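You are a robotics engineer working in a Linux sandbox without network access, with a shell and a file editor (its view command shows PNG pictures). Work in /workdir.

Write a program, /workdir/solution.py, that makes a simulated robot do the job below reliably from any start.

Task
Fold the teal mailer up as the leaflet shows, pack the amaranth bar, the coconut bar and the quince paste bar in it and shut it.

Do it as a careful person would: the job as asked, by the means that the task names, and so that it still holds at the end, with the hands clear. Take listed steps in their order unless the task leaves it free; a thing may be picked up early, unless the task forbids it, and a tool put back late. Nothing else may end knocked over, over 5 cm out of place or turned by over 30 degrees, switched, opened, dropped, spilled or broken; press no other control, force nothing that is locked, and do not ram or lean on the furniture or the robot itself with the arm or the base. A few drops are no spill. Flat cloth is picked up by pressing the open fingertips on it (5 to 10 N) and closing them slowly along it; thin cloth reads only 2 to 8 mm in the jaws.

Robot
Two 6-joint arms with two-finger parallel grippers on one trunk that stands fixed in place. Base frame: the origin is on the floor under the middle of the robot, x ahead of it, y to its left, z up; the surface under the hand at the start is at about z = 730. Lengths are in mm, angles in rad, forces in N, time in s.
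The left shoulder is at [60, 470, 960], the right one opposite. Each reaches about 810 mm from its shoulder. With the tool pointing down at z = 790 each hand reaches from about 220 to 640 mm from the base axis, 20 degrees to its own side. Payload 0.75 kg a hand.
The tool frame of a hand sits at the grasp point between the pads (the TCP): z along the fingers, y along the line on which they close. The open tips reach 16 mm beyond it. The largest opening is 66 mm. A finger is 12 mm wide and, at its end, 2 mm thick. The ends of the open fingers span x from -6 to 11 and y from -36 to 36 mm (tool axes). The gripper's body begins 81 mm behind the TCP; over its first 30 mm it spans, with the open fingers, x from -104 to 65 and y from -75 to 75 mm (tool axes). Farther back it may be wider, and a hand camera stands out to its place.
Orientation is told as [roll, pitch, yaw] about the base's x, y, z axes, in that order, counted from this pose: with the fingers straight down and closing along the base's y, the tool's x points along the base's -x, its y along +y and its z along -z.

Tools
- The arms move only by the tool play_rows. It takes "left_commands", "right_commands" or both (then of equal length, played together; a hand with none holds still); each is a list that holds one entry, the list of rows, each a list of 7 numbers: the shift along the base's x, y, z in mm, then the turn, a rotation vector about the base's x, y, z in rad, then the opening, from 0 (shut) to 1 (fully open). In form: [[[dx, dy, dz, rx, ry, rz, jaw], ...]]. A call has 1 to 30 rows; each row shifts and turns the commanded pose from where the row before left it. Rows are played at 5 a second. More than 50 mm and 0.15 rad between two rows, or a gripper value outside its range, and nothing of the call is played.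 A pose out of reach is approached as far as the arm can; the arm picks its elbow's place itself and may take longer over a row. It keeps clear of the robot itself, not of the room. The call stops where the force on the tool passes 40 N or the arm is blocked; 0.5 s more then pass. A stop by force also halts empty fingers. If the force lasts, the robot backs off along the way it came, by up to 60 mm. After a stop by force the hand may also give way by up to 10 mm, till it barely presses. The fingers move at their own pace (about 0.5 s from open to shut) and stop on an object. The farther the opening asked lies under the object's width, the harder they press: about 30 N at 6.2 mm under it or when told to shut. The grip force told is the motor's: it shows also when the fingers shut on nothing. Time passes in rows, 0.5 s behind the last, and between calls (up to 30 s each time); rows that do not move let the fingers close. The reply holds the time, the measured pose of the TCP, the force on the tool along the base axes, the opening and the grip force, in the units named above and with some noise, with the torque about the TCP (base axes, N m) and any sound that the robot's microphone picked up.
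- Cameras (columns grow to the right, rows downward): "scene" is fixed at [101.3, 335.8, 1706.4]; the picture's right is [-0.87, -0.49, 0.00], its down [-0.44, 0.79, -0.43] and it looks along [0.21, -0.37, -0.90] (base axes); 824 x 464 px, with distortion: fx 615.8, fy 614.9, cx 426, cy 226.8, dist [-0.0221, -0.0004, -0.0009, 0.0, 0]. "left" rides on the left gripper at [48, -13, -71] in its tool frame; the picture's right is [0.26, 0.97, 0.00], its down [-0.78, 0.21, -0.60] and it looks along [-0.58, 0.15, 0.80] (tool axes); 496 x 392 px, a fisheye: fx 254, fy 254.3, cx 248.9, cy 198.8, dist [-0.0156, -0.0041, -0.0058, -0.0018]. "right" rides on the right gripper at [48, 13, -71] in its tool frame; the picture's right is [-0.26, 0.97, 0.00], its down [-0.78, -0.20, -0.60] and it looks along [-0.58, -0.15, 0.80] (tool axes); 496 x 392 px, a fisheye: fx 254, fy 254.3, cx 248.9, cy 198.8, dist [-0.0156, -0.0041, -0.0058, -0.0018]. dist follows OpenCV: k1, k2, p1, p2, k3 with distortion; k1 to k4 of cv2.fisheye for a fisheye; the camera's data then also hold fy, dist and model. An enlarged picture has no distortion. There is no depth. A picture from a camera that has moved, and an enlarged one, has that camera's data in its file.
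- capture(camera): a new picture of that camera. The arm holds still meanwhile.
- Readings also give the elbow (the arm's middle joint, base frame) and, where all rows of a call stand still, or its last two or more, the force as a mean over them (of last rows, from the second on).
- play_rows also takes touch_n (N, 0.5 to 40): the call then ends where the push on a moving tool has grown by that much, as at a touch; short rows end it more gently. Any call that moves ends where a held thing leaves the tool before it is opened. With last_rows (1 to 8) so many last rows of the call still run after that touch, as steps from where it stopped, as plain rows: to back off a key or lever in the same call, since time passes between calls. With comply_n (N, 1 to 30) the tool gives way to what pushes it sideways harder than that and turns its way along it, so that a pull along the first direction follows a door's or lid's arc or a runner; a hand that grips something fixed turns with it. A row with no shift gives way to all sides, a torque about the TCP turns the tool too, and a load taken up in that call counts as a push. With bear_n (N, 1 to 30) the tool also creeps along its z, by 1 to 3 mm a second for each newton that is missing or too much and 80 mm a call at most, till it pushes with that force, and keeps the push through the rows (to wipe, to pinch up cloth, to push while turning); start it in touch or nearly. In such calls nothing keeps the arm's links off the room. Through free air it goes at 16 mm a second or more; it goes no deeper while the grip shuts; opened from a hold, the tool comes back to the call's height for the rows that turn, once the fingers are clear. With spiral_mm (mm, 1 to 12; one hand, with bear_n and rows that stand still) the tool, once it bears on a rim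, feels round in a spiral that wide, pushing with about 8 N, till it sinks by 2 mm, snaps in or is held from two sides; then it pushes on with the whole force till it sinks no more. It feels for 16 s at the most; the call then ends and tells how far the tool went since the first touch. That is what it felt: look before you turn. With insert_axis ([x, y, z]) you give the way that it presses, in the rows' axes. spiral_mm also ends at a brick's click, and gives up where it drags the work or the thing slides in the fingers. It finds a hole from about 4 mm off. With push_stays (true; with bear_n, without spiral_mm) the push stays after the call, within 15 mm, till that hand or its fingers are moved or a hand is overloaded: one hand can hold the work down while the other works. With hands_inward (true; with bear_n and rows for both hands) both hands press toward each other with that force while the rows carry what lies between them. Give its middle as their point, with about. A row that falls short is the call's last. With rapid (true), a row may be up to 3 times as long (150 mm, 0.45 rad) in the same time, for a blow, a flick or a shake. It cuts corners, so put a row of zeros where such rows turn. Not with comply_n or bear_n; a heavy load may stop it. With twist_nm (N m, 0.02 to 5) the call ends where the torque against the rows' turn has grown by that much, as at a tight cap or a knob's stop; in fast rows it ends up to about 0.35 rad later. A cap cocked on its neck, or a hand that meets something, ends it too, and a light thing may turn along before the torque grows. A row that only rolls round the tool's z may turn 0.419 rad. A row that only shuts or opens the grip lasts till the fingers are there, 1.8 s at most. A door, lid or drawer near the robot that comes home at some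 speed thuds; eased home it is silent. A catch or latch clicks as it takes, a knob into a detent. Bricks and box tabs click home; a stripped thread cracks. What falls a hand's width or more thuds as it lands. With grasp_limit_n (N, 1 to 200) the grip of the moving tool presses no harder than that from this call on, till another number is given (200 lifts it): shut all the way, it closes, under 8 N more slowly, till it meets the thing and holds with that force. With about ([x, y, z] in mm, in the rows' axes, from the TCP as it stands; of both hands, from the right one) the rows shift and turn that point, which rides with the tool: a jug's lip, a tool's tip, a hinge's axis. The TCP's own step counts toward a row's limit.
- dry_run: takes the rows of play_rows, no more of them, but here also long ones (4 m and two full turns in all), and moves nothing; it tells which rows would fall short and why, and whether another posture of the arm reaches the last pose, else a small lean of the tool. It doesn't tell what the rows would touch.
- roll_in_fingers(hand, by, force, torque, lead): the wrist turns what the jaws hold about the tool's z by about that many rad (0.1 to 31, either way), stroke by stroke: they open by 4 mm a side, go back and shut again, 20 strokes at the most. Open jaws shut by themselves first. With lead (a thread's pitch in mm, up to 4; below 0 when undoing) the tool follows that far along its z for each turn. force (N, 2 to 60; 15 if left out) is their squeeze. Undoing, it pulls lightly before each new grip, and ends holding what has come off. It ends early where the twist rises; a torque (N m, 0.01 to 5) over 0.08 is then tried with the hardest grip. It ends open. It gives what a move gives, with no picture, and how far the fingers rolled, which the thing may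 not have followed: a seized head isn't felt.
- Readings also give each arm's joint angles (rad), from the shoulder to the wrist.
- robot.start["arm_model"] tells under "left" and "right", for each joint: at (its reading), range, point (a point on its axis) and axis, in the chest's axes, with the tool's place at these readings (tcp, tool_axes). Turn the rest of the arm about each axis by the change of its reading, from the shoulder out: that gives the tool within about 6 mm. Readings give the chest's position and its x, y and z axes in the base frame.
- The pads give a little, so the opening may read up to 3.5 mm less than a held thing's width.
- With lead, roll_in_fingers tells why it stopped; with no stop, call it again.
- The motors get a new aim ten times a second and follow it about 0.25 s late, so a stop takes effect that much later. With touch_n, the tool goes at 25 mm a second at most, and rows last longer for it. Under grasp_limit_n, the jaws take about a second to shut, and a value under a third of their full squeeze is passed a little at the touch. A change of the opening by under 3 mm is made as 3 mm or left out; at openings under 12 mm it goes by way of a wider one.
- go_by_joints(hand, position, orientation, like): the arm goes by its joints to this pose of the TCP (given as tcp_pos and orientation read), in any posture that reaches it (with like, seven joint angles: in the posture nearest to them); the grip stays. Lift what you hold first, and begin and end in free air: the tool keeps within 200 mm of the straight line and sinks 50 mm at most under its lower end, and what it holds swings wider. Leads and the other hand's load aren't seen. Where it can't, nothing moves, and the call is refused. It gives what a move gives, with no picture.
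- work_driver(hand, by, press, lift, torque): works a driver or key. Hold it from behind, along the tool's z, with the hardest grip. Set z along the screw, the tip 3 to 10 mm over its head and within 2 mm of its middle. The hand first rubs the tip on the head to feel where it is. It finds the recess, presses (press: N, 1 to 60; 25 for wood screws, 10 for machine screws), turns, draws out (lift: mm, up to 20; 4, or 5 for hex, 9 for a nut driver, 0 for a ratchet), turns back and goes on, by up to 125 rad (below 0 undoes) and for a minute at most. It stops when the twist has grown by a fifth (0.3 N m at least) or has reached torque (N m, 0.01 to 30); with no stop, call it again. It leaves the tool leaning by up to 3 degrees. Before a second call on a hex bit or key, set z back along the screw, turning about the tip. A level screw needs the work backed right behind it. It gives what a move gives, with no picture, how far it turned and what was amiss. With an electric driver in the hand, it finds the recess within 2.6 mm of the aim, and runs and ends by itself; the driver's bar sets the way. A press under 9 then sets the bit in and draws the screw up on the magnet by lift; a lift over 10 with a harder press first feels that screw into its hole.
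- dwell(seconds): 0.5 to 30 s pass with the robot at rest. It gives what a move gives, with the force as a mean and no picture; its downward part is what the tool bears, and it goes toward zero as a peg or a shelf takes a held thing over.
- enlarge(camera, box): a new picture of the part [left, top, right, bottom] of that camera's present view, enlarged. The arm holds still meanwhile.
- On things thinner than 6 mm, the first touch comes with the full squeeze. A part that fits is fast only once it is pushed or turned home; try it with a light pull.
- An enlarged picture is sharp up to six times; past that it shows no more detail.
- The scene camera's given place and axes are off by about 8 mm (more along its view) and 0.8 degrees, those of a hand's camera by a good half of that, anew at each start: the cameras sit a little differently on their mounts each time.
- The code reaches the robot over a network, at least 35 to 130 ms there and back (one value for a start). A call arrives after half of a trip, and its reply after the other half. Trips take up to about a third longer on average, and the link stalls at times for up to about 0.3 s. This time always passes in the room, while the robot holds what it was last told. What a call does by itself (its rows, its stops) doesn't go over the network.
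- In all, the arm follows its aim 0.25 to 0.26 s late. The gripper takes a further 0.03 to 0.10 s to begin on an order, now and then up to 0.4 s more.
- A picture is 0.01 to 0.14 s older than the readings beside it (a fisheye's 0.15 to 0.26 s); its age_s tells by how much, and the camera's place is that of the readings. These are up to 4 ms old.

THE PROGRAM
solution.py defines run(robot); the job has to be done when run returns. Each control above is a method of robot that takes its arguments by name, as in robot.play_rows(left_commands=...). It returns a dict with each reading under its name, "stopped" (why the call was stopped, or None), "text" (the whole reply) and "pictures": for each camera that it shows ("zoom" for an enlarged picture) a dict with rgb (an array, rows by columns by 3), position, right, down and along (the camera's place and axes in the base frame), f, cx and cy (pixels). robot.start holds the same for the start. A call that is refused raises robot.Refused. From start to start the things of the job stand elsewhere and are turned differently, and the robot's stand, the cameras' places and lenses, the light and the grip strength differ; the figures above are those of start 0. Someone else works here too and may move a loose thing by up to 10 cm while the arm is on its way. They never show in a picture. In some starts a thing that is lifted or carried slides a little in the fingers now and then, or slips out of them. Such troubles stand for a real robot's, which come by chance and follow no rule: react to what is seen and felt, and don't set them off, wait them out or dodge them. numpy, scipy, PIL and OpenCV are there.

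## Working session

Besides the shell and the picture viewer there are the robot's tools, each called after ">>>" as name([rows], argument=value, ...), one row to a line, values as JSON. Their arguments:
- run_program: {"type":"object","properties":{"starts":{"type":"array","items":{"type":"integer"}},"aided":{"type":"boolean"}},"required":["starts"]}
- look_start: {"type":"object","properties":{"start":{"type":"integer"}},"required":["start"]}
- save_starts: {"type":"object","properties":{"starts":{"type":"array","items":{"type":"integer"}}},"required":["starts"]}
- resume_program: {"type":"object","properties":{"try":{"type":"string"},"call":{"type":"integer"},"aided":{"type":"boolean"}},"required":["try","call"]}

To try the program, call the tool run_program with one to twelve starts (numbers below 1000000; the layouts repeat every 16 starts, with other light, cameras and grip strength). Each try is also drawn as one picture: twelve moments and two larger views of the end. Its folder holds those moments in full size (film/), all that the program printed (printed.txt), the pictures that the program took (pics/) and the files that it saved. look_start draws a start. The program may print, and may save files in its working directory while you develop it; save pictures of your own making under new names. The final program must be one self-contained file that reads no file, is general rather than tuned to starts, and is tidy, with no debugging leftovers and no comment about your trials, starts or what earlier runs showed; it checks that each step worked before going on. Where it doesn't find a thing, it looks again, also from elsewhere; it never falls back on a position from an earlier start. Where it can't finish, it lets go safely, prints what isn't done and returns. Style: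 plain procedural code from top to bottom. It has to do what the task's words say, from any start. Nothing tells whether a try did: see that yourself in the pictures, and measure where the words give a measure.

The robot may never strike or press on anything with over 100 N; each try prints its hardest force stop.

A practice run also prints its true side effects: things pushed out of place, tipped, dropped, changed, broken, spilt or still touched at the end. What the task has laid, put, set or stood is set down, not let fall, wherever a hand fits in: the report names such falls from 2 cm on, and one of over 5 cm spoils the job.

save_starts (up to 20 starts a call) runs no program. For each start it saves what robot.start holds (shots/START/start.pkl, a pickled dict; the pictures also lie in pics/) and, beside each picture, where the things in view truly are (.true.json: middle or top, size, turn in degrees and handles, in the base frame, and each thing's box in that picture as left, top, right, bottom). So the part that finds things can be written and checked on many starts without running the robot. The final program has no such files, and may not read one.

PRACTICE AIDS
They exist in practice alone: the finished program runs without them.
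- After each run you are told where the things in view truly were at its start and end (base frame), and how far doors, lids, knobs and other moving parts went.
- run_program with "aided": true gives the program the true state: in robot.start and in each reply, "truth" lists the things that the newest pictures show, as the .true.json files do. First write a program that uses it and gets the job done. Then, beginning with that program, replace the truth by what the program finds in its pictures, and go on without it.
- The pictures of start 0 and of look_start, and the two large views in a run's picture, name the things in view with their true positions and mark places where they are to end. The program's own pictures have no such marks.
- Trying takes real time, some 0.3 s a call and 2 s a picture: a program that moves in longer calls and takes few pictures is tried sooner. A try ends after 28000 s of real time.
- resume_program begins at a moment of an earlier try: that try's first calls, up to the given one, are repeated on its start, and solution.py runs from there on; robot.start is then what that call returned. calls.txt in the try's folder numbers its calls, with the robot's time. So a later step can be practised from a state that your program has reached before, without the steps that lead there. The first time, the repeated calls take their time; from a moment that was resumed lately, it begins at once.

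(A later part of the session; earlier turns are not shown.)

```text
truly, parts that move: teal mailer left inner wall turns from 90 (shut) to 0 (open) degrees: -0 at the start, -0 to 109 on the way, 61.3 at the end; teal mailer left wall top turns from 90 (shut) to 0 (open) degrees: -0 at the start, -0.1 to 93.9 on the way, 70.4 at the end; teal mailer left back ear turns from 90 (shut) to 0 (open) degrees: 0 at the start, -7.4 to 152.5 on the way, 89.2 at the end; teal mailer left outer wall turns from 90 (shut) to 0 (open) degrees: -0 at the start, -0 to 90.5 on the way, 84.7 at the end; teal mailer left lid wing turns from 90 (shut) to 0 (open) degrees: 0 at the start, 0 to 157.1 on the way, 139.6 at the end; teal mailer front wall turns from 90 (shut) to 0 (open) degrees: 0 at the start, 0 to 138.1 on the way, 89.2 at the end; teal mailer left front ear turns from 90 (shut) to 0 (open) degrees: -0 at the start, -6.9 to 151 on the way, 89 at the end; teal mailer back wall turns from 90 (shut) to 0 (open) degrees: -0 at the start, -0 to 94.3 on the way, 91.3 at the end
shut the lid: the left camera does not see the mailer as it should lie
shut the lid: a move was cut short (out of reach)
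shut the lid: a move was cut short (out of reach)
shut the lid: a move was cut short (out of reach)
shut the lid: a move was cut short (out of reach)

start 8: the program ran to its end; ended at 1476 s after 733 calls; force stops 0; side effects: gift box left roll is still touched; picture: runs/074_start8/film.png
truly, at the start (base frame, mm): teal mailer middle [353.0, -95.0, 731.0], turned -106.0 degrees; amaranth bar middle [435.0, 161.0, 738.0], turned -10.0 degrees; teal mailer inside top [357.0, -96.0, 733.0], turned -106.0 degrees; coconut bar middle [302.0, 189.0, 738.0], turned 3.0 degrees; quince paste bar middle [572.0, 83.0, 738.0], turned -107.0 degrees; teal mailer back wall middle [432.0, -117.0, 731.0], turned to -0.0 degrees (shut 90.0, open 0.0); teal mailer right back ear middle [402.0, -215.0, 731.0], turned to 0.0 degrees (shut 90.0, open 0.0); teal mailer left back ear middle [458.0, -18.0, 731.0], turned to 0.0 degrees (shut 90.0, open 0.0); teal mailer lid middle [508.0, -138.0, 731.0], turned to -0.0 degrees (shut 90.0, open 0.0); teal mailer right outer wall middle [323.0, -204.0, 731.0], turned to -0.0 degrees (shut 90.0, open 0.0); teal mailer left outer wall middle [384.0, 14.0, 731.0], turned to -0.0 degrees (shut 90.0, open 0.0); teal mailer front wall middle [276.0, -74.0, 731.0], turned to 0.0 degrees (shut 90.0, open 0.0); teal mailer right lid wing middle [483.0, -229.0, 731.0], turned to 0.0 degrees (shut 90.0, open 0.0); teal mailer left lid wing middle [533.0, -48.0, 731.0], turned to 0.0 degrees (shut 90.0, open 0.0); teal mailer right wall top middle [314.0, -236.0, 731.0], turned to -0.0 degrees (shut 90.0, open 0.0); teal mailer left wall top middle [393.0, 45.0, 731.0], turned to -0.0 degrees (shut 90.0, open 0.0)
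truly, at the end (base frame, mm): teal mailer middle [338.0, 314.0, 868.0], turned -89.0 degrees; teal mailer inside top [342.0, 313.0, 868.0], turned -89.0 degrees; teal mailer left wall top middle [339.0, 265.0, 959.0], turned to 75.0 degrees (shut 90.0, open 0.0); teal mailer left outer wall middle [338.0, 295.0, 956.0], turned to 85.6 degrees (shut 90.0, open 0.0); teal mailer left inner wall middle [339.0, 279.0, 932.0], turned to 58.3 degrees (shut 90.0, open 0.0); teal mailer left front ear middle [309.0, 296.0, 951.0], turned to 89.1 degrees (shut 90.0, open 0.0); teal mailer lid middle [339.0, 253.0, 875.0], turned to 85.5 degrees (shut 90.0, open 0.0); teal mailer right wall top middle [339.0, 245.0, 795.0], turned to 82.1 degrees (shut 90.0, open 0.0); teal mailer back wall middle [389.0, 285.0, 871.0], turned to 91.3 degrees (shut 90.0, open 0.0); teal mailer tuck flap middle [290.0, 275.0, 872.0], turned to 93.9 degrees (shut 90.0, open 0.0); teal mailer front wall middle [287.0, 285.0, 871.0], turned to 89.2 degrees (shut 90.0, open 0.0); teal mailer right lid wing middle [338.0, 265.0, 800.0], turned to 88.1 degrees (shut 90.0, open 0.0); teal mailer right inner wall middle [339.0, 274.0, 795.0], turned to 97.8 degrees (shut 90.0, open 0.0); teal mailer right outer wall middle [339.0, 275.0, 788.0], turned to 89.6 degrees (shut 90.0, open 0.0)
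truly, parts that move: teal mailer back wall turns from 90 (shut) to 0 (open) degrees: -0 at the start, -0 to 141.9 on the way, 91.3 at the end; teal mailer right back ear turns from 90 (shut) to 0 (open) degrees: 0 at the start, -1.1 to 147.5 on the way, 89.4 at the end; teal mailer left back ear turns from 90 (shut) to 0 (open) degrees: 0 at the start, -11.9 to 155.3 on the way, 89.1 at the end; teal mailer lid turns from 90 (shut) to 0 (open) degrees: -0 at the start, -77.7 to 91.4 on the way, 85.5 at the end; teal mailer right outer wall turns from 90 (shut) to 0 (open) degrees: -0 at the start, -0 to 90.5 on the way, 89.6 at the end; teal mailer left outer wall turns from 90 (shut) to 0 (open) degrees: -0 at the start, -0 to 90.6 on the way, 85.6 at the end; teal mailer front wall turns from 90 (shut) to 0 (open) degrees: 0 at the start, 0 to 138.9 on the way, 89.2 at the end; teal mailer right lid wing turns from 90 (shut) to 0 (open) degrees: 0 at the start, 0 to 164 on the way, 88.1 at the end
fold the right back ear: the right back ear does not stay folded
shut the lid: the left camera does not see the mailer as it should lie
shut the lid: the right camera does not see the mailer as it should lie
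shut the lid: the right camera does not see the mailer as it should lie
shut the lid: a place is out of the left arm's reach
shut the lid: a place is out of the left arm's reach

start 35: the program ran to its end; ended at 1320 s after 666 calls; force stops 0; side effects: none; picture: runs/074_start35/film.png
truly, at the start (base frame, mm): teal mailer middle [348.0, -111.0, 731.0], turned -68.0 degrees; amaranth bar middle [469.0, 162.0, 738.0], turned -83.0 degrees; teal mailer inside top [352.0, -110.0, 733.0], turned -68.0 degrees; coconut bar middle [371.0, 143.0, 738.0], turned 134.0 degrees; quince paste bar middle [570.0, 153.0, 738.0], turned 21.0 degrees; teal mailer right outer wall middle [391.0, -216.0, 731.0], turned to -0.0 degrees (shut 90.0, open 0.0); teal mailer right back ear middle [461.0, -176.0, 731.0], turned to 0.0 degrees (shut 90.0, open 0.0); teal mailer back wall middle [424.0, -80.0, 731.0], turned to -0.0 degrees (shut 90.0, open 0.0); teal mailer right wall top middle [404.0, -246.0, 731.0], turned to -0.0 degrees (shut 90.0, open 0.0); teal mailer right front ear middle [314.0, -236.0, 731.0], turned to -0.0 degrees (shut 90.0, open 0.0); teal mailer front wall middle [274.0, -142.0, 731.0], turned to 0.0 degrees (shut 90.0, open 0.0); teal mailer right inner wall middle [416.0, -276.0, 731.0], turned to -0.0 degrees (shut 90.0, open 0.0); teal mailer right lid wing middle [533.0, -137.0, 731.0], turned to 0.0 degrees (shut 90.0, open 0.0); teal mailer lid middle [497.0, -50.0, 731.0], turned to -0.0 degrees (shut 90.0, open 0.0); teal mailer left outer wall middle [306.0, -6.0, 731.0], turned to -0.0 degrees (shut 90.0, open 0.0); teal mailer left back ear middle [383.0, 14.0, 731.0], turned to 0.0 degrees (shut 90.0, open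 0.0)
truly, at the end (base frame, mm): teal mailer middle [282.0, 511.0, 76.0], turned 125.0 degrees
truly, parts that move: teal mailer right outer wall turns from 90 (shut) to 0 (open) degrees: -0 at the start, -0 to 90.5 on the way, 89.6 at the end; teal mailer right back ear turns from 90 (shut) to 0 (open) degrees: 0 at the start, -1.2 to 148.6 on the way, 89.4 at the end; teal mailer back wall turns from 90 (shut) to 0 (open) degrees: -0 at the start, -0 to 94.7 on the way, 91.3 at the end; teal mailer right wall top turns from 90 (shut) to 0 (open) degrees: -0 at the start, -0.8 to 98.6 on the way, 81.5 at the end; teal mailer right front ear turns from 90 (shut) to 0 (open) degrees: -0 at the start, -10 to 145.6 on the way, 89.4 at the end; teal mailer front wall turns from 90 (shut) to 0 (open) degrees: 0 at the start, 0 to 139.6 on the way, 89.2 at the end; teal mailer right inner wall turns from 90 (shut) to 0 (open) degrees: -0 at the start, -0 to 109.2 on the way, 97.8 at the end; teal mailer right lid wing turns from 90 (shut) to 0 (open) degrees: 0 at the start, 0 to 161.4 on the way, 88.8 at the end
make room on the table: the coconut bar has been moved
shut the lid: the left camera does not see the mailer as it should lie
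shut the lid: the right camera does not see the mailer as it should lie
shut the lid: a move was cut short (out of reach)
shut the lid: a move was cut short (out of reach)
shut the lid: a move was cut short (out of reach)

start 36: the program ran to its end; ended at 1350 s after 696 calls; force stops 0; side effects: gift box left roll is still touched; picture: runs/074_start36/film.png
truly, at the start (base frame, mm): teal mailer middle [347.0, -99.0, 731.0], turned -66.0 degrees; amaranth bar middle [437.0, 149.0, 738.0], turned -96.0 degrees; teal mailer inside top [350.0, -97.0, 733.0], turned -66.0 degrees; coconut bar middle [350.0, 193.0, 738.0], turned 164.0 degrees; quince paste bar middle [604.0, 192.0, 738.0], turned -162.0 degrees; teal mailer left front ear middle [233.0, -37.0, 731.0], turned to -0.0 degrees (shut 90.0, open 0.0); teal mailer left outer wall middle [301.0, 5.0, 731.0], turned to -0.0 degrees (shut 90.0, open 0.0); teal mailer front wall middle [273.0, -131.0, 731.0], turned to 0.0 degrees (shut 90.0, open 0.0); teal mailer left wall top middle [288.0, 35.0, 731.0], turned to -0.0 degrees (shut 90.0, open 0.0); teal mailer left inner wall middle [275.0, 64.0, 731.0], turned to -0.0 degrees (shut 90.0, open 0.0); teal mailer left back ear middle [378.0, 27.0, 731.0], turned to 0.0 degrees (shut 90.0, open 0.0); teal mailer left lid wing middle [456.0, 52.0, 731.0], turned to 0.0 degrees (shut 90.0, open 0.0); teal mailer back wall middle [421.0, -66.0, 731.0], turned to -0.0 degrees (shut 90.0, open 0.0); teal mailer right front ear middle [315.0, -224.0, 731.0], turned to -0.0 degrees (shut 90.0, open 0.0); teal mailer right outer wall middle [393.0, -202.0, 731.0], turned to -0.0 degrees (shut 90.0, open 0.0); teal mailer right back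 ear middle [461.0, -160.0, 731.0], turned to 0.0 degrees (shut 90.0, open 0.0)
truly, at the end (base frame, mm): teal mailer middle [340.0, 318.0, 871.0], turned -79.0 degrees; teal mailer left wall top middle [340.0, 261.0, 961.0], turned to 67.5 degrees (shut 90.0, open 0.0); teal mailer left outer wall middle [340.0, 292.0, 959.0], turned to 83.2 degrees (shut 90.0, open 0.0); teal mailer left lid wing middle [339.0, 270.0, 927.0], turned to 145.9 degrees (shut 90.0, open 0.0); teal mailer lid middle [341.0, 255.0, 874.0], turned to 84.5 degrees (shut 90.0, open 0.0); teal mailer tuck flap middle [292.0, 277.0, 872.0], turned to 94.7 degrees (shut 90.0, open 0.0); teal mailer front wall middle [289.0, 289.0, 872.0], turned to 89.2 degrees (shut 90.0, open 0.0); teal mailer right inner wall middle [341.0, 283.0, 796.0], turned to 97.5 degrees (shut 90.0, open 0.0); teal mailer right wall top middle [341.0, 255.0, 794.0], turned to 81.8 degrees (shut 90.0, open 0.0)
truly, parts that move: teal mailer left front ear turns from 90 (shut) to 0 (open) degrees: -0 at the start, -12 to 147.4 on the way, 88.8 at the end; teal mailer left outer wall turns from 90 (shut) to 0 (open) degrees: -0 at the start, -0 to 90.6 on the way, 83.2 at the end; teal mailer front wall turns from 90 (shut) to 0 (open) degrees: 0 at the start, 0 to 140.6 on the way, 89.2 at the end; teal mailer left wall top turns from 90 (shut) to 0 (open) degrees: -0 at the start, -0.1 to 91.5 on the way, 67.5 at the end; teal mailer left inner wall turns from 90 (shut) to 0 (open) degrees: -0 at the start, -0 to 109.8 on the way, 61.1 at the end; teal mailer left back ear turns from 90 (shut) to 0 (open) degrees: 0 at the start, -7.1 to 155.5 on the way, 89.4 at the end; teal mailer left lid wing turns from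 90 (shut) to 0 (open) degrees: 0 at the start, 0 to 158.4 on the way, 145.9 at the end; teal mailer back wall turns from 90 (shut) to 0 (open) degrees: -0 at the start, -0 to 93.2 on the way, 91.3 at the end
pack the second bar: the quince paste bar is not in the fingers
shut the lid: the left camera does not see the mailer as it should lie
shut the lid: the right camera does not see the mailer as it should lie
shut the lid: a move was cut short (out of reach)
shut the lid: a move was cut short (out of reach)
shut the lid: a move was cut short (out of reach)

start 37: the program ran to its end; ended at 1298 s after 667 calls; force stops 0; side effects: gift box left roll is still touched; picture: runs/074_start37/film.png
truly, at the start (base frame, mm): teal mailer middle [339.0, -106.0, 731.0], turned -55.0 degrees; amaranth bar middle [634.0, 163.0, 738.0], turned -57.0 degrees; teal mailer inside top [342.0, -104.0, 733.0], turned -55.0 degrees; coconut bar middle [284.0, 167.0, 738.0], turned 32.0 degrees; quince paste bar middle [518.0, 150.0, 738.0], turned -32.0 degrees; teal mailer left lid wing middle [417.0, 62.0, 731.0], turned to 0.0 degrees (shut 90.0, open 0.0); teal mailer left back ear middle [346.0, 24.0, 731.0], turned to 0.0 degrees (shut 90.0, open 0.0); teal mailer front wall middle [272.0, -152.0, 731.0], turned to 0.0 degrees (shut 90.0, open 0.0); teal mailer back wall middle [405.0, -60.0, 731.0], turned to -0.0 degrees (shut 90.0, open 0.0); teal mailer right outer wall middle [403.0, -199.0, 731.0], turned to -0.0 degrees (shut 90.0, open 0.0); teal mailer right front ear middle [332.0, -235.0, 731.0], turned to -0.0 degrees (shut 90.0, open 0.0); teal mailer left outer wall middle [274.0, -13.0, 731.0], turned to -0.0 degrees (shut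 90.0, open 0.0); teal mailer tuck flap middle [533.0, 29.0, 731.0], turned to -0.0 degrees (shut 90.0, open 0.0); teal mailer left front ear middle [215.0, -67.0, 731.0], turned to -0.0 degrees (shut 90.0, open 0.0); teal mailer left inner wall middle [237.0, 40.0, 731.0], turned to -0.0 degrees (shut 90.0, open 0.0); teal mailer right back ear middle [462.0, -145.0, 731.0], turned to 0.0 degrees (shut 90.0, open 0.0)
truly, at the end (base frame, mm): teal mailer middle [334.0, 310.0, 865.0], turned -83.0 degrees; teal mailer left wall top middle [333.0, 259.0, 956.0], turned to 69.3 degrees (shut 90.0, open 0.0); teal mailer left outer wall middle [333.0, 290.0, 954.0], turned to 85.1 degrees (shut 90.0, open 0.0); teal mailer left lid wing middle [333.0, 269.0, 926.0], turned to 136.4 degrees (shut 90.0, open 0.0); teal mailer lid middle [335.0, 248.0, 872.0], turned to 85.0 degrees (shut 90.0, open 0.0); teal mailer tuck flap middle [285.0, 270.0, 869.0], turned to 94.3 degrees (shut 90.0, open 0.0); teal mailer front wall middle [282.0, 281.0, 868.0], turned to 89.2 degrees (shut 90.0, open 0.0); teal mailer right inner wall middle [335.0, 272.0, 793.0], turned to 94.2 degrees (shut 90.0, open 0.0); teal mailer right wall top middle [335.0, 243.0, 792.0], turned to 85.1 degrees (shut 90.0, open 0.0)
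truly, parts that move: teal mailer left lid wing turns from 90 (shut) to 0 (open) degrees: 0 at the start, 0 to 157.9 on the way, 136.4 at the end; teal mailer left back ear turns from 90 (shut) to 0 (open) degrees: 0 at the start, -7.3 to 153.9 on the way, 89.2 at the end; teal mailer front wall turns from 90 (shut) to 0 (open) degrees: 0 at the start, 0 to 138.9 on the way, 89.2 at the end; teal mailer back wall turns from 90 (shut) to 0 (open) degrees: -0 at the start, -0 to 95 on the way, 91.3 at the end; teal mailer right outer wall turns from 90 (shut) to 0 (open) degrees: -0 at the start, -0.1 to 90.5 on the way, 89.5 at the end; teal mailer right front ear turns from 90 (shut) to 0 (open) degrees: -0 at the start, -8.5 to 145.3 on the way, 89.4 at the end; teal mailer left outer wall turns from 90 (shut) to 0 (open) degrees: -0 at the start, -0 to 91 on the way, 85.1 at the end; teal mailer tuck flap turns from 90 (shut) to 0 (open) degrees: -0 at the start, -0 to 140 on the way, 94.3 at the end
shut the lid: the left camera does not see the mailer as it should lie
shut the lid: the right camera does not see the mailer as it should lie
shut the lid: a move was cut short (out of reach)
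shut the lid: a move was cut short (out of reach)
shut the lid: a move was cut short (out of reach)

start 39: the program ran to its end; ended at 1308 s after 682 calls; force stops 0; side effects: gift box left roll is still touched; picture: runs/074_start39/film.png
truly, at the start (base frame, mm): teal mailer middle [331.0, -114.0, 731.0], turned -60.0 degrees; amaranth bar middle [432.0, 159.0, 738.0], turned -179.0 degrees; teal mailer inside top [334.0, -112.0, 733.0], turned -60.0 degrees; coconut bar middle [312.0, 124.0, 738.0], turned -46.0 degrees; quince paste bar middle [577.0, 141.0, 738.0], turned -154.0 degrees; teal mailer front wall middle [261.0, -155.0, 731.0], turned to 0.0 degrees (shut 90.0, open 0.0); teal mailer back wall middle [401.0, -73.0, 731.0], turned to -0.0 degrees (shut 90.0, open 0.0); teal mailer left outer wall middle [274.0, -16.0, 731.0], turned to -0.0 degrees (shut 90.0, open 0.0); teal mailer right outer wall middle [388.0, -212.0, 731.0], turned to -0.0 degrees (shut 90.0, open 0.0); teal mailer left front ear middle [211.0, -66.0, 731.0], turned to -0.0 degrees (shut 90.0, open 0.0); teal mailer left back ear middle [348.0, 14.0, 731.0], turned to 0.0 degrees (shut 90.0, open 0.0); teal mailer right front ear middle [313.0, -243.0, 731.0], turned to -0.0 degrees (shut 90.0, open 0.0); teal mailer right back ear middle [451.0, -163.0, 731.0], turned to 0.0 degrees (shut 90.0, open 0.0); teal mailer left wall top middle [258.0, 12.0, 731.0], turned to -0.0 degrees (shut 90.0, open 0.0); teal mailer right wall top middle [404.0, -240.0, 731.0], turned to -0.0 degrees (shut 90.0, open 0.0); teal mailer lid middle [470.0, -34.0, 731.0], turned to -0.0 degrees (shut 90.0, open 0.0)
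truly, at the end (base frame, mm): teal mailer middle [349.0, 309.0, 868.0], turned -69.0 degrees; teal mailer left wall top middle [345.0, 258.0, 961.0], turned to 70.2 degrees (shut 90.0, open 0.0); teal mailer left outer wall middle [345.0, 289.0, 957.0], turned to 83.7 degrees (shut 90.0, open 0.0); teal mailer left inner wall middle [346.0, 269.0, 932.0], turned to 57.5 degrees (shut 90.0, open 0.0); teal mailer left lid wing middle [346.0, 265.0, 928.0], turned to 144.8 degrees (shut 90.0, open 0.0); teal mailer lid middle [349.0, 247.0, 875.0], turned to 84.7 degrees (shut 90.0, open 0.0); teal mailer tuck flap middle [300.0, 269.0, 871.0], turned to 94.5 degrees (shut 90.0, open 0.0); teal mailer front wall middle [297.0, 280.0, 869.0], turned to 89.2 degrees (shut 90.0, open 0.0); teal mailer right inner wall middle [352.0, 270.0, 796.0], turned to 94.2 degrees (shut 90.0, open 0.0); teal mailer right wall top middle [352.0, 241.0, 795.0], turned to 85.1 degrees (shut 90.0, open 0.0)
truly, parts that move: teal mailer front wall turns from 90 (shut) to 0 (open) degrees: 0 at the start, 0 to 138.1 on the way, 89.2 at the end; teal mailer back wall turns from 90 (shut) to 0 (open) degrees: -0 at the start, -0 to 93.9 on the way, 91.3 at the end; teal mailer left outer wall turns from 90 (shut) to 0 (open) degrees: -0 at the start, -0 to 90.7 on the way, 83.7 at the end; teal mailer right outer wall turns from 90 (shut) to 0 (open) degrees: -0 at the start, -0 to 90.5 on the way, 89.5 at the end; teal mailer left front ear turns from 90 (shut) to 0 (open) degrees: -0 at the start, -6.8 to 141.7 on the way, 88.9 at the end; teal mailer left back ear turns from 90 (shut) to 0 (open) degrees: 0 at the start, -7.9 to 155 on the way, 89.1 at the end; teal mailer right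 front ear turns from 90 (shut) to 0 (open) degrees: -0 at the start, -6.8 to 153.6 on the way, 89.4 at the end; teal mailer right back ear turns from 90 (shut) to 0 (open) degrees: 0 at the start, -1.1 to 144.9 on the way, 89.4 at the end
shut the lid: the left camera does not see the mailer as it should lie
shut the lid: the right camera does not see the mailer as it should lie
shut the lid: a move was cut short (out of reach)
shut the lid: a move was cut short (out of reach)
shut the lid: a move was cut short (out of reach)

start 41: the program ran to its end; ended at 1595 s after 830 calls; force stops 0; side effects: gift box left roll is still touched; picture: runs/074_start41/film.png
truly, at the start (base frame, mm): teal mailer middle [394.0, -193.0, 731.0], turned -84.0 degrees; amaranth bar middle [535.0, 47.0, 738.0], turned 80.0 degrees; teal mailer inside top [398.0, -193.0, 733.0], turned -84.0 degrees; coconut bar middle [418.0, 49.0, 738.0], turned -9.0 degrees; quince paste bar middle [642.0, 87.0, 738.0], turned 117.0 degrees; teal mailer right outer wall middle [406.0, -306.0, 731.0], turned to -0.0 degrees (shut 90.0, open 0.0); teal mailer front wall middle [314.0, -202.0, 731.0], turned to 0.0 degrees (shut 90.0, open 0.0); teal mailer right front ear middle [325.0, -303.0, 731.0], turned to -0.0 degrees (shut 90.0, open 0.0); teal mailer back wall middle [475.0, -185.0, 731.0], turned to -0.0 degrees (shut 90.0, open 0.0); teal mailer right wall top middle [409.0, -338.0, 731.0], turned to -0.0 degrees (shut 90.0, open 0.0); teal mailer right back ear middle [484.0, -287.0, 731.0], turned to 0.0 degrees (shut 90.0, open 0.0); teal mailer right inner wall middle [413.0, -370.0, 731.0], turned to -0.0 degrees (shut 90.0, open 0.0); teal mailer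 left outer wall middle [382.0, -81.0, 731.0], turned to -0.0 degrees (shut 90.0, open 0.0); teal mailer right lid wing middle [563.0, -269.0, 731.0], turned to 0.0 degrees (shut 90.0, open 0.0); teal mailer lid middle [553.0, -176.0, 731.0], turned to -0.0 degrees (shut 90.0, open 0.0); teal mailer left front ear middle [304.0, -100.0, 731.0], turned to -0.0 degrees (shut 90.0, open 0.0)
truly, at the end (base frame, mm): teal mailer middle [336.0, 313.0, 870.0], turned -78.0 degrees; teal mailer left wall top middle [334.0, 264.0, 962.0], turned to 70.1 degrees (shut 90.0, open 0.0); teal mailer left outer wall middle [334.0, 294.0, 959.0], turned to 85.5 degrees (shut 90.0, open 0.0); teal mailer left lid wing middle [334.0, 274.0, 933.0], turned to 135.0 degrees (shut 90.0, open 0.0); teal mailer lid middle [337.0, 252.0, 878.0], turned to 86.3 degrees (shut 90.0, open 0.0); teal mailer tuck flap middle [287.0, 275.0, 874.0], turned to 93.1 degrees (shut 90.0, open 0.0); teal mailer front wall middle [284.0, 283.0, 873.0], turned to 89.2 degrees (shut 90.0, open 0.0); teal mailer right inner wall middle [338.0, 272.0, 799.0], turned to 96.2 degrees (shut 90.0, open 0.0); teal mailer right wall top middle [339.0, 243.0, 798.0], turned to 83.0 degrees (shut 90.0, open 0.0); teal mailer right outer wall middle [338.0, 272.0, 791.0], turned to 89.6 degrees (shut 90.0, open 0.0)
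truly, parts that move: teal mailer right outer wall turns from 90 (shut) to 0 (open) degrees: -0 at the start, -0 to 90.5 on the way, 89.6 at the end; teal mailer front wall turns from 90 (shut) to 0 (open) degrees: 0 at the start, 0 to 141 on the way, 89.2 at the end; teal mailer right front ear turns from 90 (shut) to 0 (open) degrees: -0 at the start, -12.8 to 148.6 on the way, 89.4 at the end; teal mailer back wall turns from 90 (shut) to 0 (open) degrees: -0 at the start, -0 to 94 on the way, 91.3 at the end; teal mailer right wall top turns from 90 (shut) to 0 (open) degrees: -0 at the start, -0.1 to 98.6 on the way, 83 at the end; teal mailer right back ear turns from 90 (shut) to 0 (open) degrees: 0 at the start, -1.2 to 148.3 on the way, 89.4 at the end; teal mailer right inner wall turns from 90 (shut) to 0 (open) degrees: -0 at the start, -0 to 109 on the way, 96.2 at the end; teal mailer left outer wall turns from 90 (shut) to 0 (open) degrees: -0 at the start, -0 to 90.6 on the way, 85.5 at the end
raise the front: the front flap does not stay up
shut the lid: the left camera does not see the mailer as it should lie
shut the lid: a move was cut short (out of reach)
shut the lid: a move was cut short (out of reach)
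shut the lid: a move was cut short (out of reach)
shut the lid: a move was cut short (out of reach)

start 43: the program ran to its end; ended at 1200 s after 603 calls; force stops 0; side effects: none; picture: runs/074_start43/film.png
truly, at the start (base frame, mm): teal mailer middle [365.0, -45.0, 731.0], turned -114.0 degrees; amaranth bar middle [546.0, 122.0, 738.0], turned -85.0 degrees; teal mailer inside top [369.0, -47.0, 733.0], turned -114.0 degrees; coconut bar middle [341.0, 176.0, 738.0], turned -9.0 degrees; quince paste bar middle [637.0, 127.0, 738.0], turned 133.0 degrees; teal mailer right back ear middle [395.0, -171.0, 731.0], turned to 0.0 degrees (shut 90.0, open 0.0); teal mailer back wall middle [439.0, -78.0, 731.0], turned to -0.0 degrees (shut 90.0, open 0.0); teal mailer right outer wall middle [319.0, -148.0, 731.0], turned to -0.0 degrees (shut 90.0, open 0.0); teal mailer right lid wing middle [473.0, -196.0, 731.0], turned to 0.0 degrees (shut 90.0, open 0.0); teal mailer right wall top middle [305.0, -178.0, 731.0], turned to -0.0 degrees (shut 90.0, open 0.0); teal mailer lid middle [511.0, -111.0, 731.0], turned to -0.0 degrees (shut 90.0, open 0.0); teal mailer right inner wall middle [292.0, -207.0, 731.0], turned to -0.0 degrees (shut 90.0, open 0.0); teal mailer left inner wall middle [439.0, 117.0, 731.0], turned to -0.0 degrees (shut 90.0, open 0.0); teal mailer right front ear middle [250.0, -105.0, 731.0], turned to -0.0 degrees (shut 90.0, open 0.0); teal mailer left front ear middle [335.0, 81.0, 731.0], turned to -0.0 degrees (shut 90.0, open 0.0); teal mailer front wall middle [292.0, -12.0, 731.0], turned to 0.0 degrees (shut 90.0, open 0.0)
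truly, at the end (base frame, mm): teal mailer middle [385.0, -40.0, 731.0], turned -89.0 degrees; amaranth bar middle [383.0, -37.0, 741.0], turned -90.0 degrees; teal mailer inside top [389.0, -40.0, 733.0], turned -89.0 degrees; coconut bar middle [456.0, 201.0, 738.0], turned 1.0 degrees; quince paste bar middle [637.0, 127.0, 738.0], turned 133.0 degrees; teal mailer left lid wing middle [461.0, 32.0, 839.0], turned to 90.9 degrees (shut 90.0, open 0.0); teal mailer left wall top middle [384.0, 40.0, 791.0], turned to 85.3 degrees (shut 90.0, open 0.0); teal mailer left back ear middle [413.0, 40.0, 760.0], turned to 89.4 degrees (shut 90.0, open 0.0); teal mailer left outer wall middle [384.0, 43.0, 761.0], turned to 89.5 degrees (shut 90.0, open 0.0); teal mailer left inner wall middle [384.0, 36.0, 762.0], turned to 94.0 degrees (shut 90.0, open 0.0); teal mailer left front ear middle [355.0, 39.0, 760.0], turned to 89.4 degrees (shut 90.0, open 0.0); teal mailer lid middle [475.0, -39.0, 823.0], turned to -49.0 degrees (shut 90.0, open 0.0); teal mailer back wall middle [437.0, -40.0, 761.0], turned to 89.3 degrees (shut 90.0, open 0.0); teal mailer tuck flap middle [502.0, -39.0, 878.0], turned to 75.5 degrees (shut 90.0, open 0.0); folded t-shirt middle [433.0, -435.0, 761.0], turned -89.0 degrees; teal mailer right lid wing middle [463.0, -109.0, 839.0], turned to 96.4 degrees (shut 90.0, open 0.0)
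truly, parts that move: teal mailer right back ear turns from 90 (shut) to 0 (open) degrees: 0 at the start, -1.2 to 145.4 on the way, 89.4 at the end; teal mailer back wall turns from 90 (shut) to 0 (open) degrees: -0 at the start, -0 to 94.5 on the way, 89.3 at the end; teal mailer right outer wall turns from 90 (shut) to 0 (open) degrees: -0 at the start, -0 to 90.4 on the way, 89.6 at the end; teal mailer right lid wing turns from 90 (shut) to 0 (open) degrees: 0 at the start, 0 to 161.2 on the way, 96.4 at the end; teal mailer right wall top turns from 90 (shut) to 0 (open) degrees: -0 at the start, -0.2 to 98.6 on the way, 81.8 at the end; teal mailer lid turns from 90 (shut) to 0 (open) degrees: -0 at the start, -83.7 to 21.5 on the way, -49 at the end; teal mailer right inner wall turns from 90 (shut) to 0 (open) degrees: -0 at the start, -0 to 108.6 on the way, 97.4 at the end; teal mailer left inner wall turns from 90 (shut) to 0 (open) degrees: -0 at the start, -0 to 109.6 on the way, 94 at the end
pack the first bar: the amaranth bar is no longer where it was seen
pack the first bar: the amaranth bar is no longer where it was seen
pack the first bar: the amaranth bar is no longer where it was seen
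pack the first bar: the amaranth bar is no longer where it was seen
pack the second bar: the coconut bar is no longer where it was seen
pack the second bar: the coconut bar is no longer where it was seen

start 45: the program ran to its end; ended at 1594 s after 824 calls; force stops 0; side effects: gift box left roll is still touched; picture: runs/074_start45/film.png
truly, at the start (base frame, mm): teal mailer middle [391.0, -138.0, 731.0], turned -117.0 degrees; amaranth bar middle [449.0, 93.0, 738.0], turned 7.0 degrees; teal mailer inside top [394.0, -140.0, 733.0], turned -117.0 degrees; coconut bar middle [302.0, 123.0, 738.0], turned -92.0 degrees; quince paste bar middle [443.0, 161.0, 738.0], turned -13.0 degrees; teal mailer left front ear middle [366.0, -11.0, 731.0], turned to -0.0 degrees (shut 90.0, open 0.0); teal mailer left inner wall middle [471.0, 20.0, 731.0], turned to -0.0 degrees (shut 90.0, open 0.0); teal mailer right front ear middle [274.0, -194.0, 731.0], turned to -0.0 degrees (shut 90.0, open 0.0); teal mailer left wall top middle [457.0, -8.0, 731.0], turned to -0.0 degrees (shut 90.0, open 0.0); teal mailer front wall middle [319.0, -102.0, 731.0], turned to 0.0 degrees (shut 90.0, open 0.0); teal mailer right outer wall middle [340.0, -239.0, 731.0], turned to -0.0 degrees (shut 90.0, open 0.0); teal mailer left outer wall middle [442.0, -38.0, 731.0], turned to -0.0 degrees (shut 90.0, open 0.0); teal mailer right wall top middle [325.0, -269.0, 731.0], turned to -0.0 degrees (shut 90.0, open 0.0); teal mailer right inner wall middle [310.0, -297.0, 731.0], turned to -0.0 degrees (shut 90.0, open 0.0); teal mailer right back ear middle [415.0, -266.0, 731.0], turned to 0.0 degrees (shut 90.0, open 0.0); teal mailer back wall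 middle [463.0, -175.0, 731.0], turned to -0.0 degrees (shut 90.0, open 0.0)
truly, at the end (base frame, mm): teal mailer middle [333.0, 321.0, 875.0], turned -84.0 degrees; teal mailer left wall top middle [333.0, 264.0, 964.0], turned to 66.8 degrees (shut 90.0, open 0.0); teal mailer left outer wall middle [333.0, 295.0, 962.0], turned to 84.2 degrees (shut 90.0, open 0.0); teal mailer left lid wing middle [333.0, 275.0, 932.0], turned to 141.4 degrees (shut 90.0, open 0.0); teal mailer lid middle [334.0, 259.0, 878.0], turned to 85.5 degrees (shut 90.0, open 0.0); teal mailer tuck flap middle [284.0, 281.0, 876.0], turned to 93.8 degrees (shut 90.0, open 0.0); teal mailer front wall middle [281.0, 291.0, 876.0], turned to 89.2 degrees (shut 90.0, open 0.0); teal mailer right inner wall middle [333.0, 286.0, 800.0], turned to 94.4 degrees (shut 90.0, open 0.0); teal mailer right wall top middle [334.0, 258.0, 797.0], turned to 84.9 degrees (shut 90.0, open 0.0); folded t-shirt middle [383.0, -435.0, 761.0], turned -89.0 degrees; folded t-shirt middle [375.0, -443.0, 740.0], turned -91.0 degrees
truly, parts that move: teal mailer left front ear turns from 90 (shut) to 0 (open) degrees: -0 at the start, -10 to 142.6 on the way, 88.9 at the end; teal mailer left inner wall turns from 90 (shut) to 0 (open) degrees: -0 at the start, -0 to 110 on the way, 64 at the end; teal mailer right front ear turns from 90 (shut) to 0 (open) degrees: -0 at the start, -10 to 145.3 on the way, 89.4 at the end; teal mailer left wall top turns from 90 (shut) to 0 (open) degrees: -0 at the start, -0.1 to 90.8 on the way, 66.8 at the end; teal mailer front wall turns from 90 (shut) to 0 (open) degrees: 0 at the start, 0 to 139.6 on the way, 89.2 at the end; teal mailer right outer wall turns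 from 90 (shut) to 0 (open) degrees: -0 at the start, -0 to 90.5 on the way, 89.5 at the end; teal mailer left outer wall turns from 90 (shut) to 0 (open) degrees: -0 at the start, -0.1 to 90.6 on the way, 84.2 at the end; teal mailer right wall top turns from 90 (shut) to 0 (open) degrees: -0 at the start, -0.8 to 98.5 on the way, 84.9 at the end
make room on the table: the quince paste bar is not in the fingers
pack the first bar: the quince paste bar is not in the fingers
pack the second bar: the quince paste bar is not in the fingers
pack the third bar: a move was cut short (stopped in row 7 (left hand): the held thing left the tool; the commanded pose is now the measured one)
shut the lid: the left camera does not see the mailer as it should lie
shut the lid: a move was cut short (out of reach)

start 46: the program ran to its end; ended at 1401 s after 717 calls; force stops 0; side effects: gift box left roll is still touched; picture: runs/074_start46/film.png
truly, at the start (base frame, mm): teal mailer middle [438.0, -93.0, 731.0], turned -130.0 degrees; amaranth bar middle [334.0, 78.0, 738.0], turned -100.0 degrees; teal mailer inside top [441.0, -96.0, 733.0], turned -130.0 degrees; coconut bar middle [259.0, 122.0, 738.0], turned 108.0 degrees; quince paste bar middle [597.0, 139.0, 738.0], turned 160.0 degrees; teal mailer left front ear middle [443.0, 36.0, 731.0], turned to -0.0 degrees (shut 90.0, open 0.0); teal mailer left inner wall middle [553.0, 43.0, 731.0], turned to -0.0 degrees (shut 90.0, open 0.0); teal mailer left wall top middle [532.0, 18.0, 731.0], turned to -0.0 degrees (shut 90.0, open 0.0); teal mailer left outer wall middle [511.0, -7.0, 731.0], turned to -0.0 degrees (shut 90.0, open 0.0); teal mailer right front ear middle [311.0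, -120.0, 731.0], turned to -0.0 degrees (shut 90.0, open 0.0); teal mailer front wall middle [376.0, -41.0, 731.0], turned to 0.0 degrees (shut 90.0, open 0.0); teal mailer right outer wall middle [365.0, -180.0, 731.0], turned to -0.0 degrees (shut 90.0, open 0.0); teal mailer right wall top middle [344.0, -205.0, 731.0], turned to -0.0 degrees (shut 90.0, open 0.0); teal mailer right inner wall middle [323.0, -229.0, 731.0], turned to -0.0 degrees (shut 90.0, open 0.0); teal mailer right back ear middle [433.0, -223.0, 731.0], turned to 0.0 degrees (shut 90.0, open 0.0); teal mailer left back ear middle [565.0, -66.0, 731.0], turned to 0.0 degrees (shut 90.0, open 0.0)
truly, at the end (base frame, mm): teal mailer middle [332.0, 320.0, 875.0], turned -69.0 degrees; teal mailer left wall top middle [332.0, 265.0, 965.0], turned to 67.6 degrees (shut 90.0, open 0.0); teal mailer left outer wall middle [331.0, 295.0, 963.0], turned to 83.3 degrees (shut 90.0, open 0.0); teal mailer lid middle [334.0, 257.0, 879.0], turned to 84.2 degrees (shut 90.0, open 0.0); teal mailer tuck flap middle [284.0, 278.0, 876.0], turned to 95.0 degrees (shut 90.0, open 0.0); teal mailer front wall middle [281.0, 289.0, 876.0], turned to 89.2 degrees (shut 90.0, open 0.0); teal mailer right inner wall middle [334.0, 284.0, 800.0], turned to 97.4 degrees (shut 90.0, open 0.0); teal mailer right wall top middle [335.0, 256.0, 798.0], turned to 82.4 degrees (shut 90.0, open 0.0)
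truly, parts that move: teal mailer left front ear turns from 90 (shut) to 0 (open) degrees: -0 at the start, -8.8 to 151.6 on the way, 88.7 at the end; teal mailer left inner wall turns from 90 (shut) to 0 (open) degrees: -0 at the start, -0 to 109.8 on the way, 59.8 at the end; teal mailer left wall top turns from 90 (shut) to 0 (open) degrees: -0 at the start, -0.1 to 92.8 on the way, 67.6 at the end; teal mailer left outer wall turns from 90 (shut) to 0 (open) degrees: -0 at the start, -0 to 90.6 on the way, 83.3 at the end; teal mailer right front ear turns from 90 (shut) to 0 (open) degrees: -0 at the start, -8.8 to 153 on the way, 89.4 at the end; teal mailer front wall turns from 90 (shut) to 0 (open) degrees: 0 at the start, 0 to 139.1 on the way, 89.2 at the end; teal mailer right outer wall turns from 90 (shut) to 0 (open) degrees: -0 at the start, -0 to 90.5 on the way, 89.6 at the end; teal mailer right wall top turns from 90 (shut) to 0 (open) degrees: -0 at the start, -0.6 to 98.7 on the way, 82.4 at the end
shut the lid: the left camera does not see the mailer as it should lie
shut the lid: the right camera does not see the mailer as it should lie
shut the lid: a move was cut short (out of reach)
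shut the lid: a move was cut short (out of reach)
shut the lid: a move was cut short (out of reach)
```

```bash
cd /workdir; ls; ls src dev; wc -l src/*.py; cat src/h_lid.py
```

```text
__pycache__
dev
geo.py
pics
runs
shots
show.py
solution.py
src
start0
dev:
b0.py
b1.py
base.py
cal_all.pkl
dry.py
e1.py
e10.py
e2.py
e3.py
e4.py
e5.py
e6.py
e7.py
e8.py
e9.py
ed.py
exp.py
exp1.txt
f1.py
f10.py
f11.py
f12.py
f13.py
f14.py
f15.py
f16.py
f17.py
f18.py
f2.py
f3.py
f4.py
f5.py
f6.py
f7.py
f8.py
f9.py
g1.py
g2.py
g3.py
h1.py
hand.py
harness.py
kin.py
lay.py
lg.sh
lib.py
lib2.py
mk.sh
model.py
mont.py
mot.py
mot2.py
opt.py
p1.py
p10.py
p11.py
p2.py
p3.py
p4.py
p5.py
p6.py
p7.py
p8.py
p9.py
pic.py
pk.py
pk2.py
pl.py
pl2.py
rect.png
rect.py
rect2.py
sec.sh
src_old
sweep.py
t1.py
t10.py
t11.py
t2.py
t3.py
t4.py
t5.py
t6.py
t7.py
t8.py
t9.py
u1.py
u2.py
u3.py
u4.py
v1.py
v2.py
v3.py
w1.py
w2.py
w3.py

src:
a_geom.py
b_arm.py
c_see.py
d_track.py
e_drag.py
f_fold.py
g_sides.py
h_lid.py
i_bars.py
j_pack.py
k_main.py
   168 src/a_geom.py
   262 src/b_arm.py
   237 src/c_see.py
   260 src/d_track.py
   101 src/e_drag.py
   204 src/f_fold.py
   271 src/g_sides.py
   138 src/h_lid.py
   123 src/i_bars.py
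   302 src/j_pack.py
    74 src/k_main.py
  2140 total


# ---------------------------------------------------------------- the lid

def fold_wing(hand):
    """Push a wing round with the shut fingers, which turn along with it."""
    hold_front(OTHER[hand], LID_PLACE)
    name = hand + ' wing'

    def pose(angle, give=0, gap=0):
        toward = np.interp(angle, [20, 130], [30, -16])
        turn = tool(hand, 64, toward, 88 + toward)
        return touching(name, own(hand, 110, 148), {name: angle, 'lid': box.angles['lid'] + give}, turn, gap), turn

    for _ in range(3):
        tip, turn = pose(0, 0, 10)
        travel(hand, at(*own(hand, 220, 40, 150)), turn, 0)
        travel(hand, tip - 40 * turn[:, 2], turn)
        measure(hand, 'lid', -18, 18, 3)
        place_tip(hand, *pose(0, 0, 10), tries=1)
        stops = ((0, 0), (20, 8), (45, 10), (70, 7), (90, 3), (115, -2), (140, -6), (158, -8))
        play({hand: [row for stop in stops for row in rows_to(hand, *pose(*stop), step=9)]})
        shot(hand, 'bent')  #D
        wait(15)
        move(hand, *[pose(angle, -4, 3)[0] for angle in (135, 110, 85)], step=12)
        draw_back(hand, 70)
        box.angles[name] = 95
        if measure(hand, name, 0, 100, 5) > 85:
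            return stand_by(hand)
    raise Amiss(f'the {name} does not stay folded')


def open_lid():
    """Bend the lid back by a wing's edge, so that a hand fits into the box."""
    hold_front(RIGHT, LID_PLACE)
    turn = tool(LEFT, 64, 0, 88)

    def against(lid, gap=0):
        return on_panel('left wing', own(LEFT, 131 + gap, 168), {'lid': lid}) + 20 * turn[:, 2]

    travel(LEFT, against(box.angles['lid'], 12) - 90 * turn[:, 2], turn, 0)
    first = measure(LEFT, 'lid', -50, 20, 3)
    place_tip(LEFT, against(first, 12), tries=1)
    move(LEFT, *map(against, np.linspace(first, -88, 9)), step=9)
    shot(LEFT, 'bent')  #D
    wait(5)
    move(LEFT, *[against(lid, 5) for lid in np.linspace(-88, -30, 4)], step=12)
    draw_back(LEFT, 90)
    box.angles['lid'] = -45
    if measure(LEFT, 'lid', -70, 20, 3) > -36:
        raise Amiss('the lid does not stay open')
    stand_by(LEFT)
    hold_front(RIGHT, PACK_PLACE)
    let_go_front()
    stand_aside(RIGHT)


def tip_lid():
    """Push the wide open lid forward till it stays leaning over the box."""
    turn, first = tool(RIGHT, 64, 15, -75), box.angles['lid'] - 10

    def against(lid, gap=0):
        return touching('lid', (40, 185, 0), {'lid': lid}, turn, gap)

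    travel(RIGHT, against(first, 8) - 110 * turn[:, 2], turn, 0)
    look(RIGHT)
    place_tip(RIGHT, against(first, 8), tries=1)
    move(RIGHT, *map(against, np.linspace(first, 74, 9)), step=10)
    shot(RIGHT, 'tipped')  #D
    move(RIGHT, *[against(lid, 4) for lid in (52, 30)], step=12)
    draw_back(RIGHT, 80)
    box.angles['lid'] = 29
    if measure(RIGHT, 'lid', -10, 45, 3) < 14:
        raise Amiss('the lid does not stay forward')


def astride_lid(lid, tuck, wider=0):
    """The pose with one finger's end on the lid and the other's on the tuck flap."""
    angles = {'lid': lid, 'tuck': tuck}
    back, front = (on_panel(name, (10, y, -HALF_CARD), angles) for name, y in (('lid', 176), ('tuck', 235)))
    span = (back - front) @ box.turn
    width, slope = np.linalg.norm(span) + wider, np.degrees(np.arctan2(span[2], span[1]))
    turn = tool(RIGHT, np.interp(lid, [30, 70], [28, 6]), 0, 0, (slope, -90))
    return back + turn[:, 1] * width / 2, turn, min(width / OPENING, 1)


def on_lid(lid):
    """The pose with one finger's end on the lid and the other well outside the front wall."""
    turn = tool(RIGHT, 6, 0, 0, (9, -90))
    return on_panel('lid', (10, 176, -HALF_CARD), {'lid': lid}) + turn[:, 1] * 29, turn, 58 / OPENING


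def closing_poses():
    """From just over the lid as it stands: bend the tuck flap in, lead it behind the front wall, press the lid down."""
    lid, tuck = box.angles['lid'], box.angles['tuck']
    if lid > 64:
        return [on_lid(angle) for angle in (lid - 6, 82, 90)]
    stops = [*np.linspace((lid, tuck), (46, 119), 4)[1:], (55, 119), (63, 119), (70, 116)]
    return [astride_lid(lid, tuck, 8), *[astride_lid(*stop) for stop in stops], *map(on_lid, (75, 83, 90))]


def shut_lid():
    """Lead the lid down between the open fingers and keep it down till its crease has eased."""
    if not lies_at(PACK_PLACE, 16, 6):
        hold_front(RIGHT, PACK_PLACE)
        let_go_front()
    press_wall(LEFT, 68, 14)                    # the finger lies flat on the wall: its end could catch in the card
    shot(LEFT, 'holding', ['left top'])  #D
    if box.angles['lid'] < 14:
        tip_lid()
    tip, turn, jaw = closing_poses()[0]
    travel(RIGHT, at(130, 10, 200), turn, jaw)
    travel(RIGHT, tip - 15 * turn[:, 2] + 38 * UP, turn)
    measure(RIGHT, 'lid', 0, 90, 3)
    (first, *poses), ahead = closing_poses(), np.zeros(3)
    place_tip(RIGHT, *first, tries=1)
    box.angles.update(lid=42, tuck=76)          # as they spring back, should the lid not go down
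    for tip, turn, jaw in poses:
        move(RIGHT, tip + ahead, turn=turn, jaw=jaw, step=5)
        lag = tip - tip_pose(RIGHT)[0]
        shot(RIGHT, f'lid, lag {np.round(lag @ box.turn)}', ['lid', 'tuck'])  #D
        if lag[2] < -7:
            raise Amiss('something is in the way of the lid')
        ahead = np.clip(ahead + .6 * lag, -5, 5)
    move(RIGHT, push=-8 * UP)
    shot(RIGHT, 'down')  #D
    wait(30)
    move(RIGHT, push=np.zeros(3))
    lift(RIGHT, 28, 6)
    draw_back(RIGHT, 70)
    look(RIGHT, [{'lid': lid, 'tuck': 90 if lid > 64 else 76} for lid in range(30, 94, 3)])
    if box.angles['lid'] < 84:
        raise Amiss('the lid does not stay shut')
    shot(LEFT, 'holding', ['left top'])  #D
    move(LEFT, push=np.zeros(3))
    move(LEFT, at(-95, 10, 72), at(-135, 10, 120), step=12)
    look(LEFT)
    stand_aside()
```

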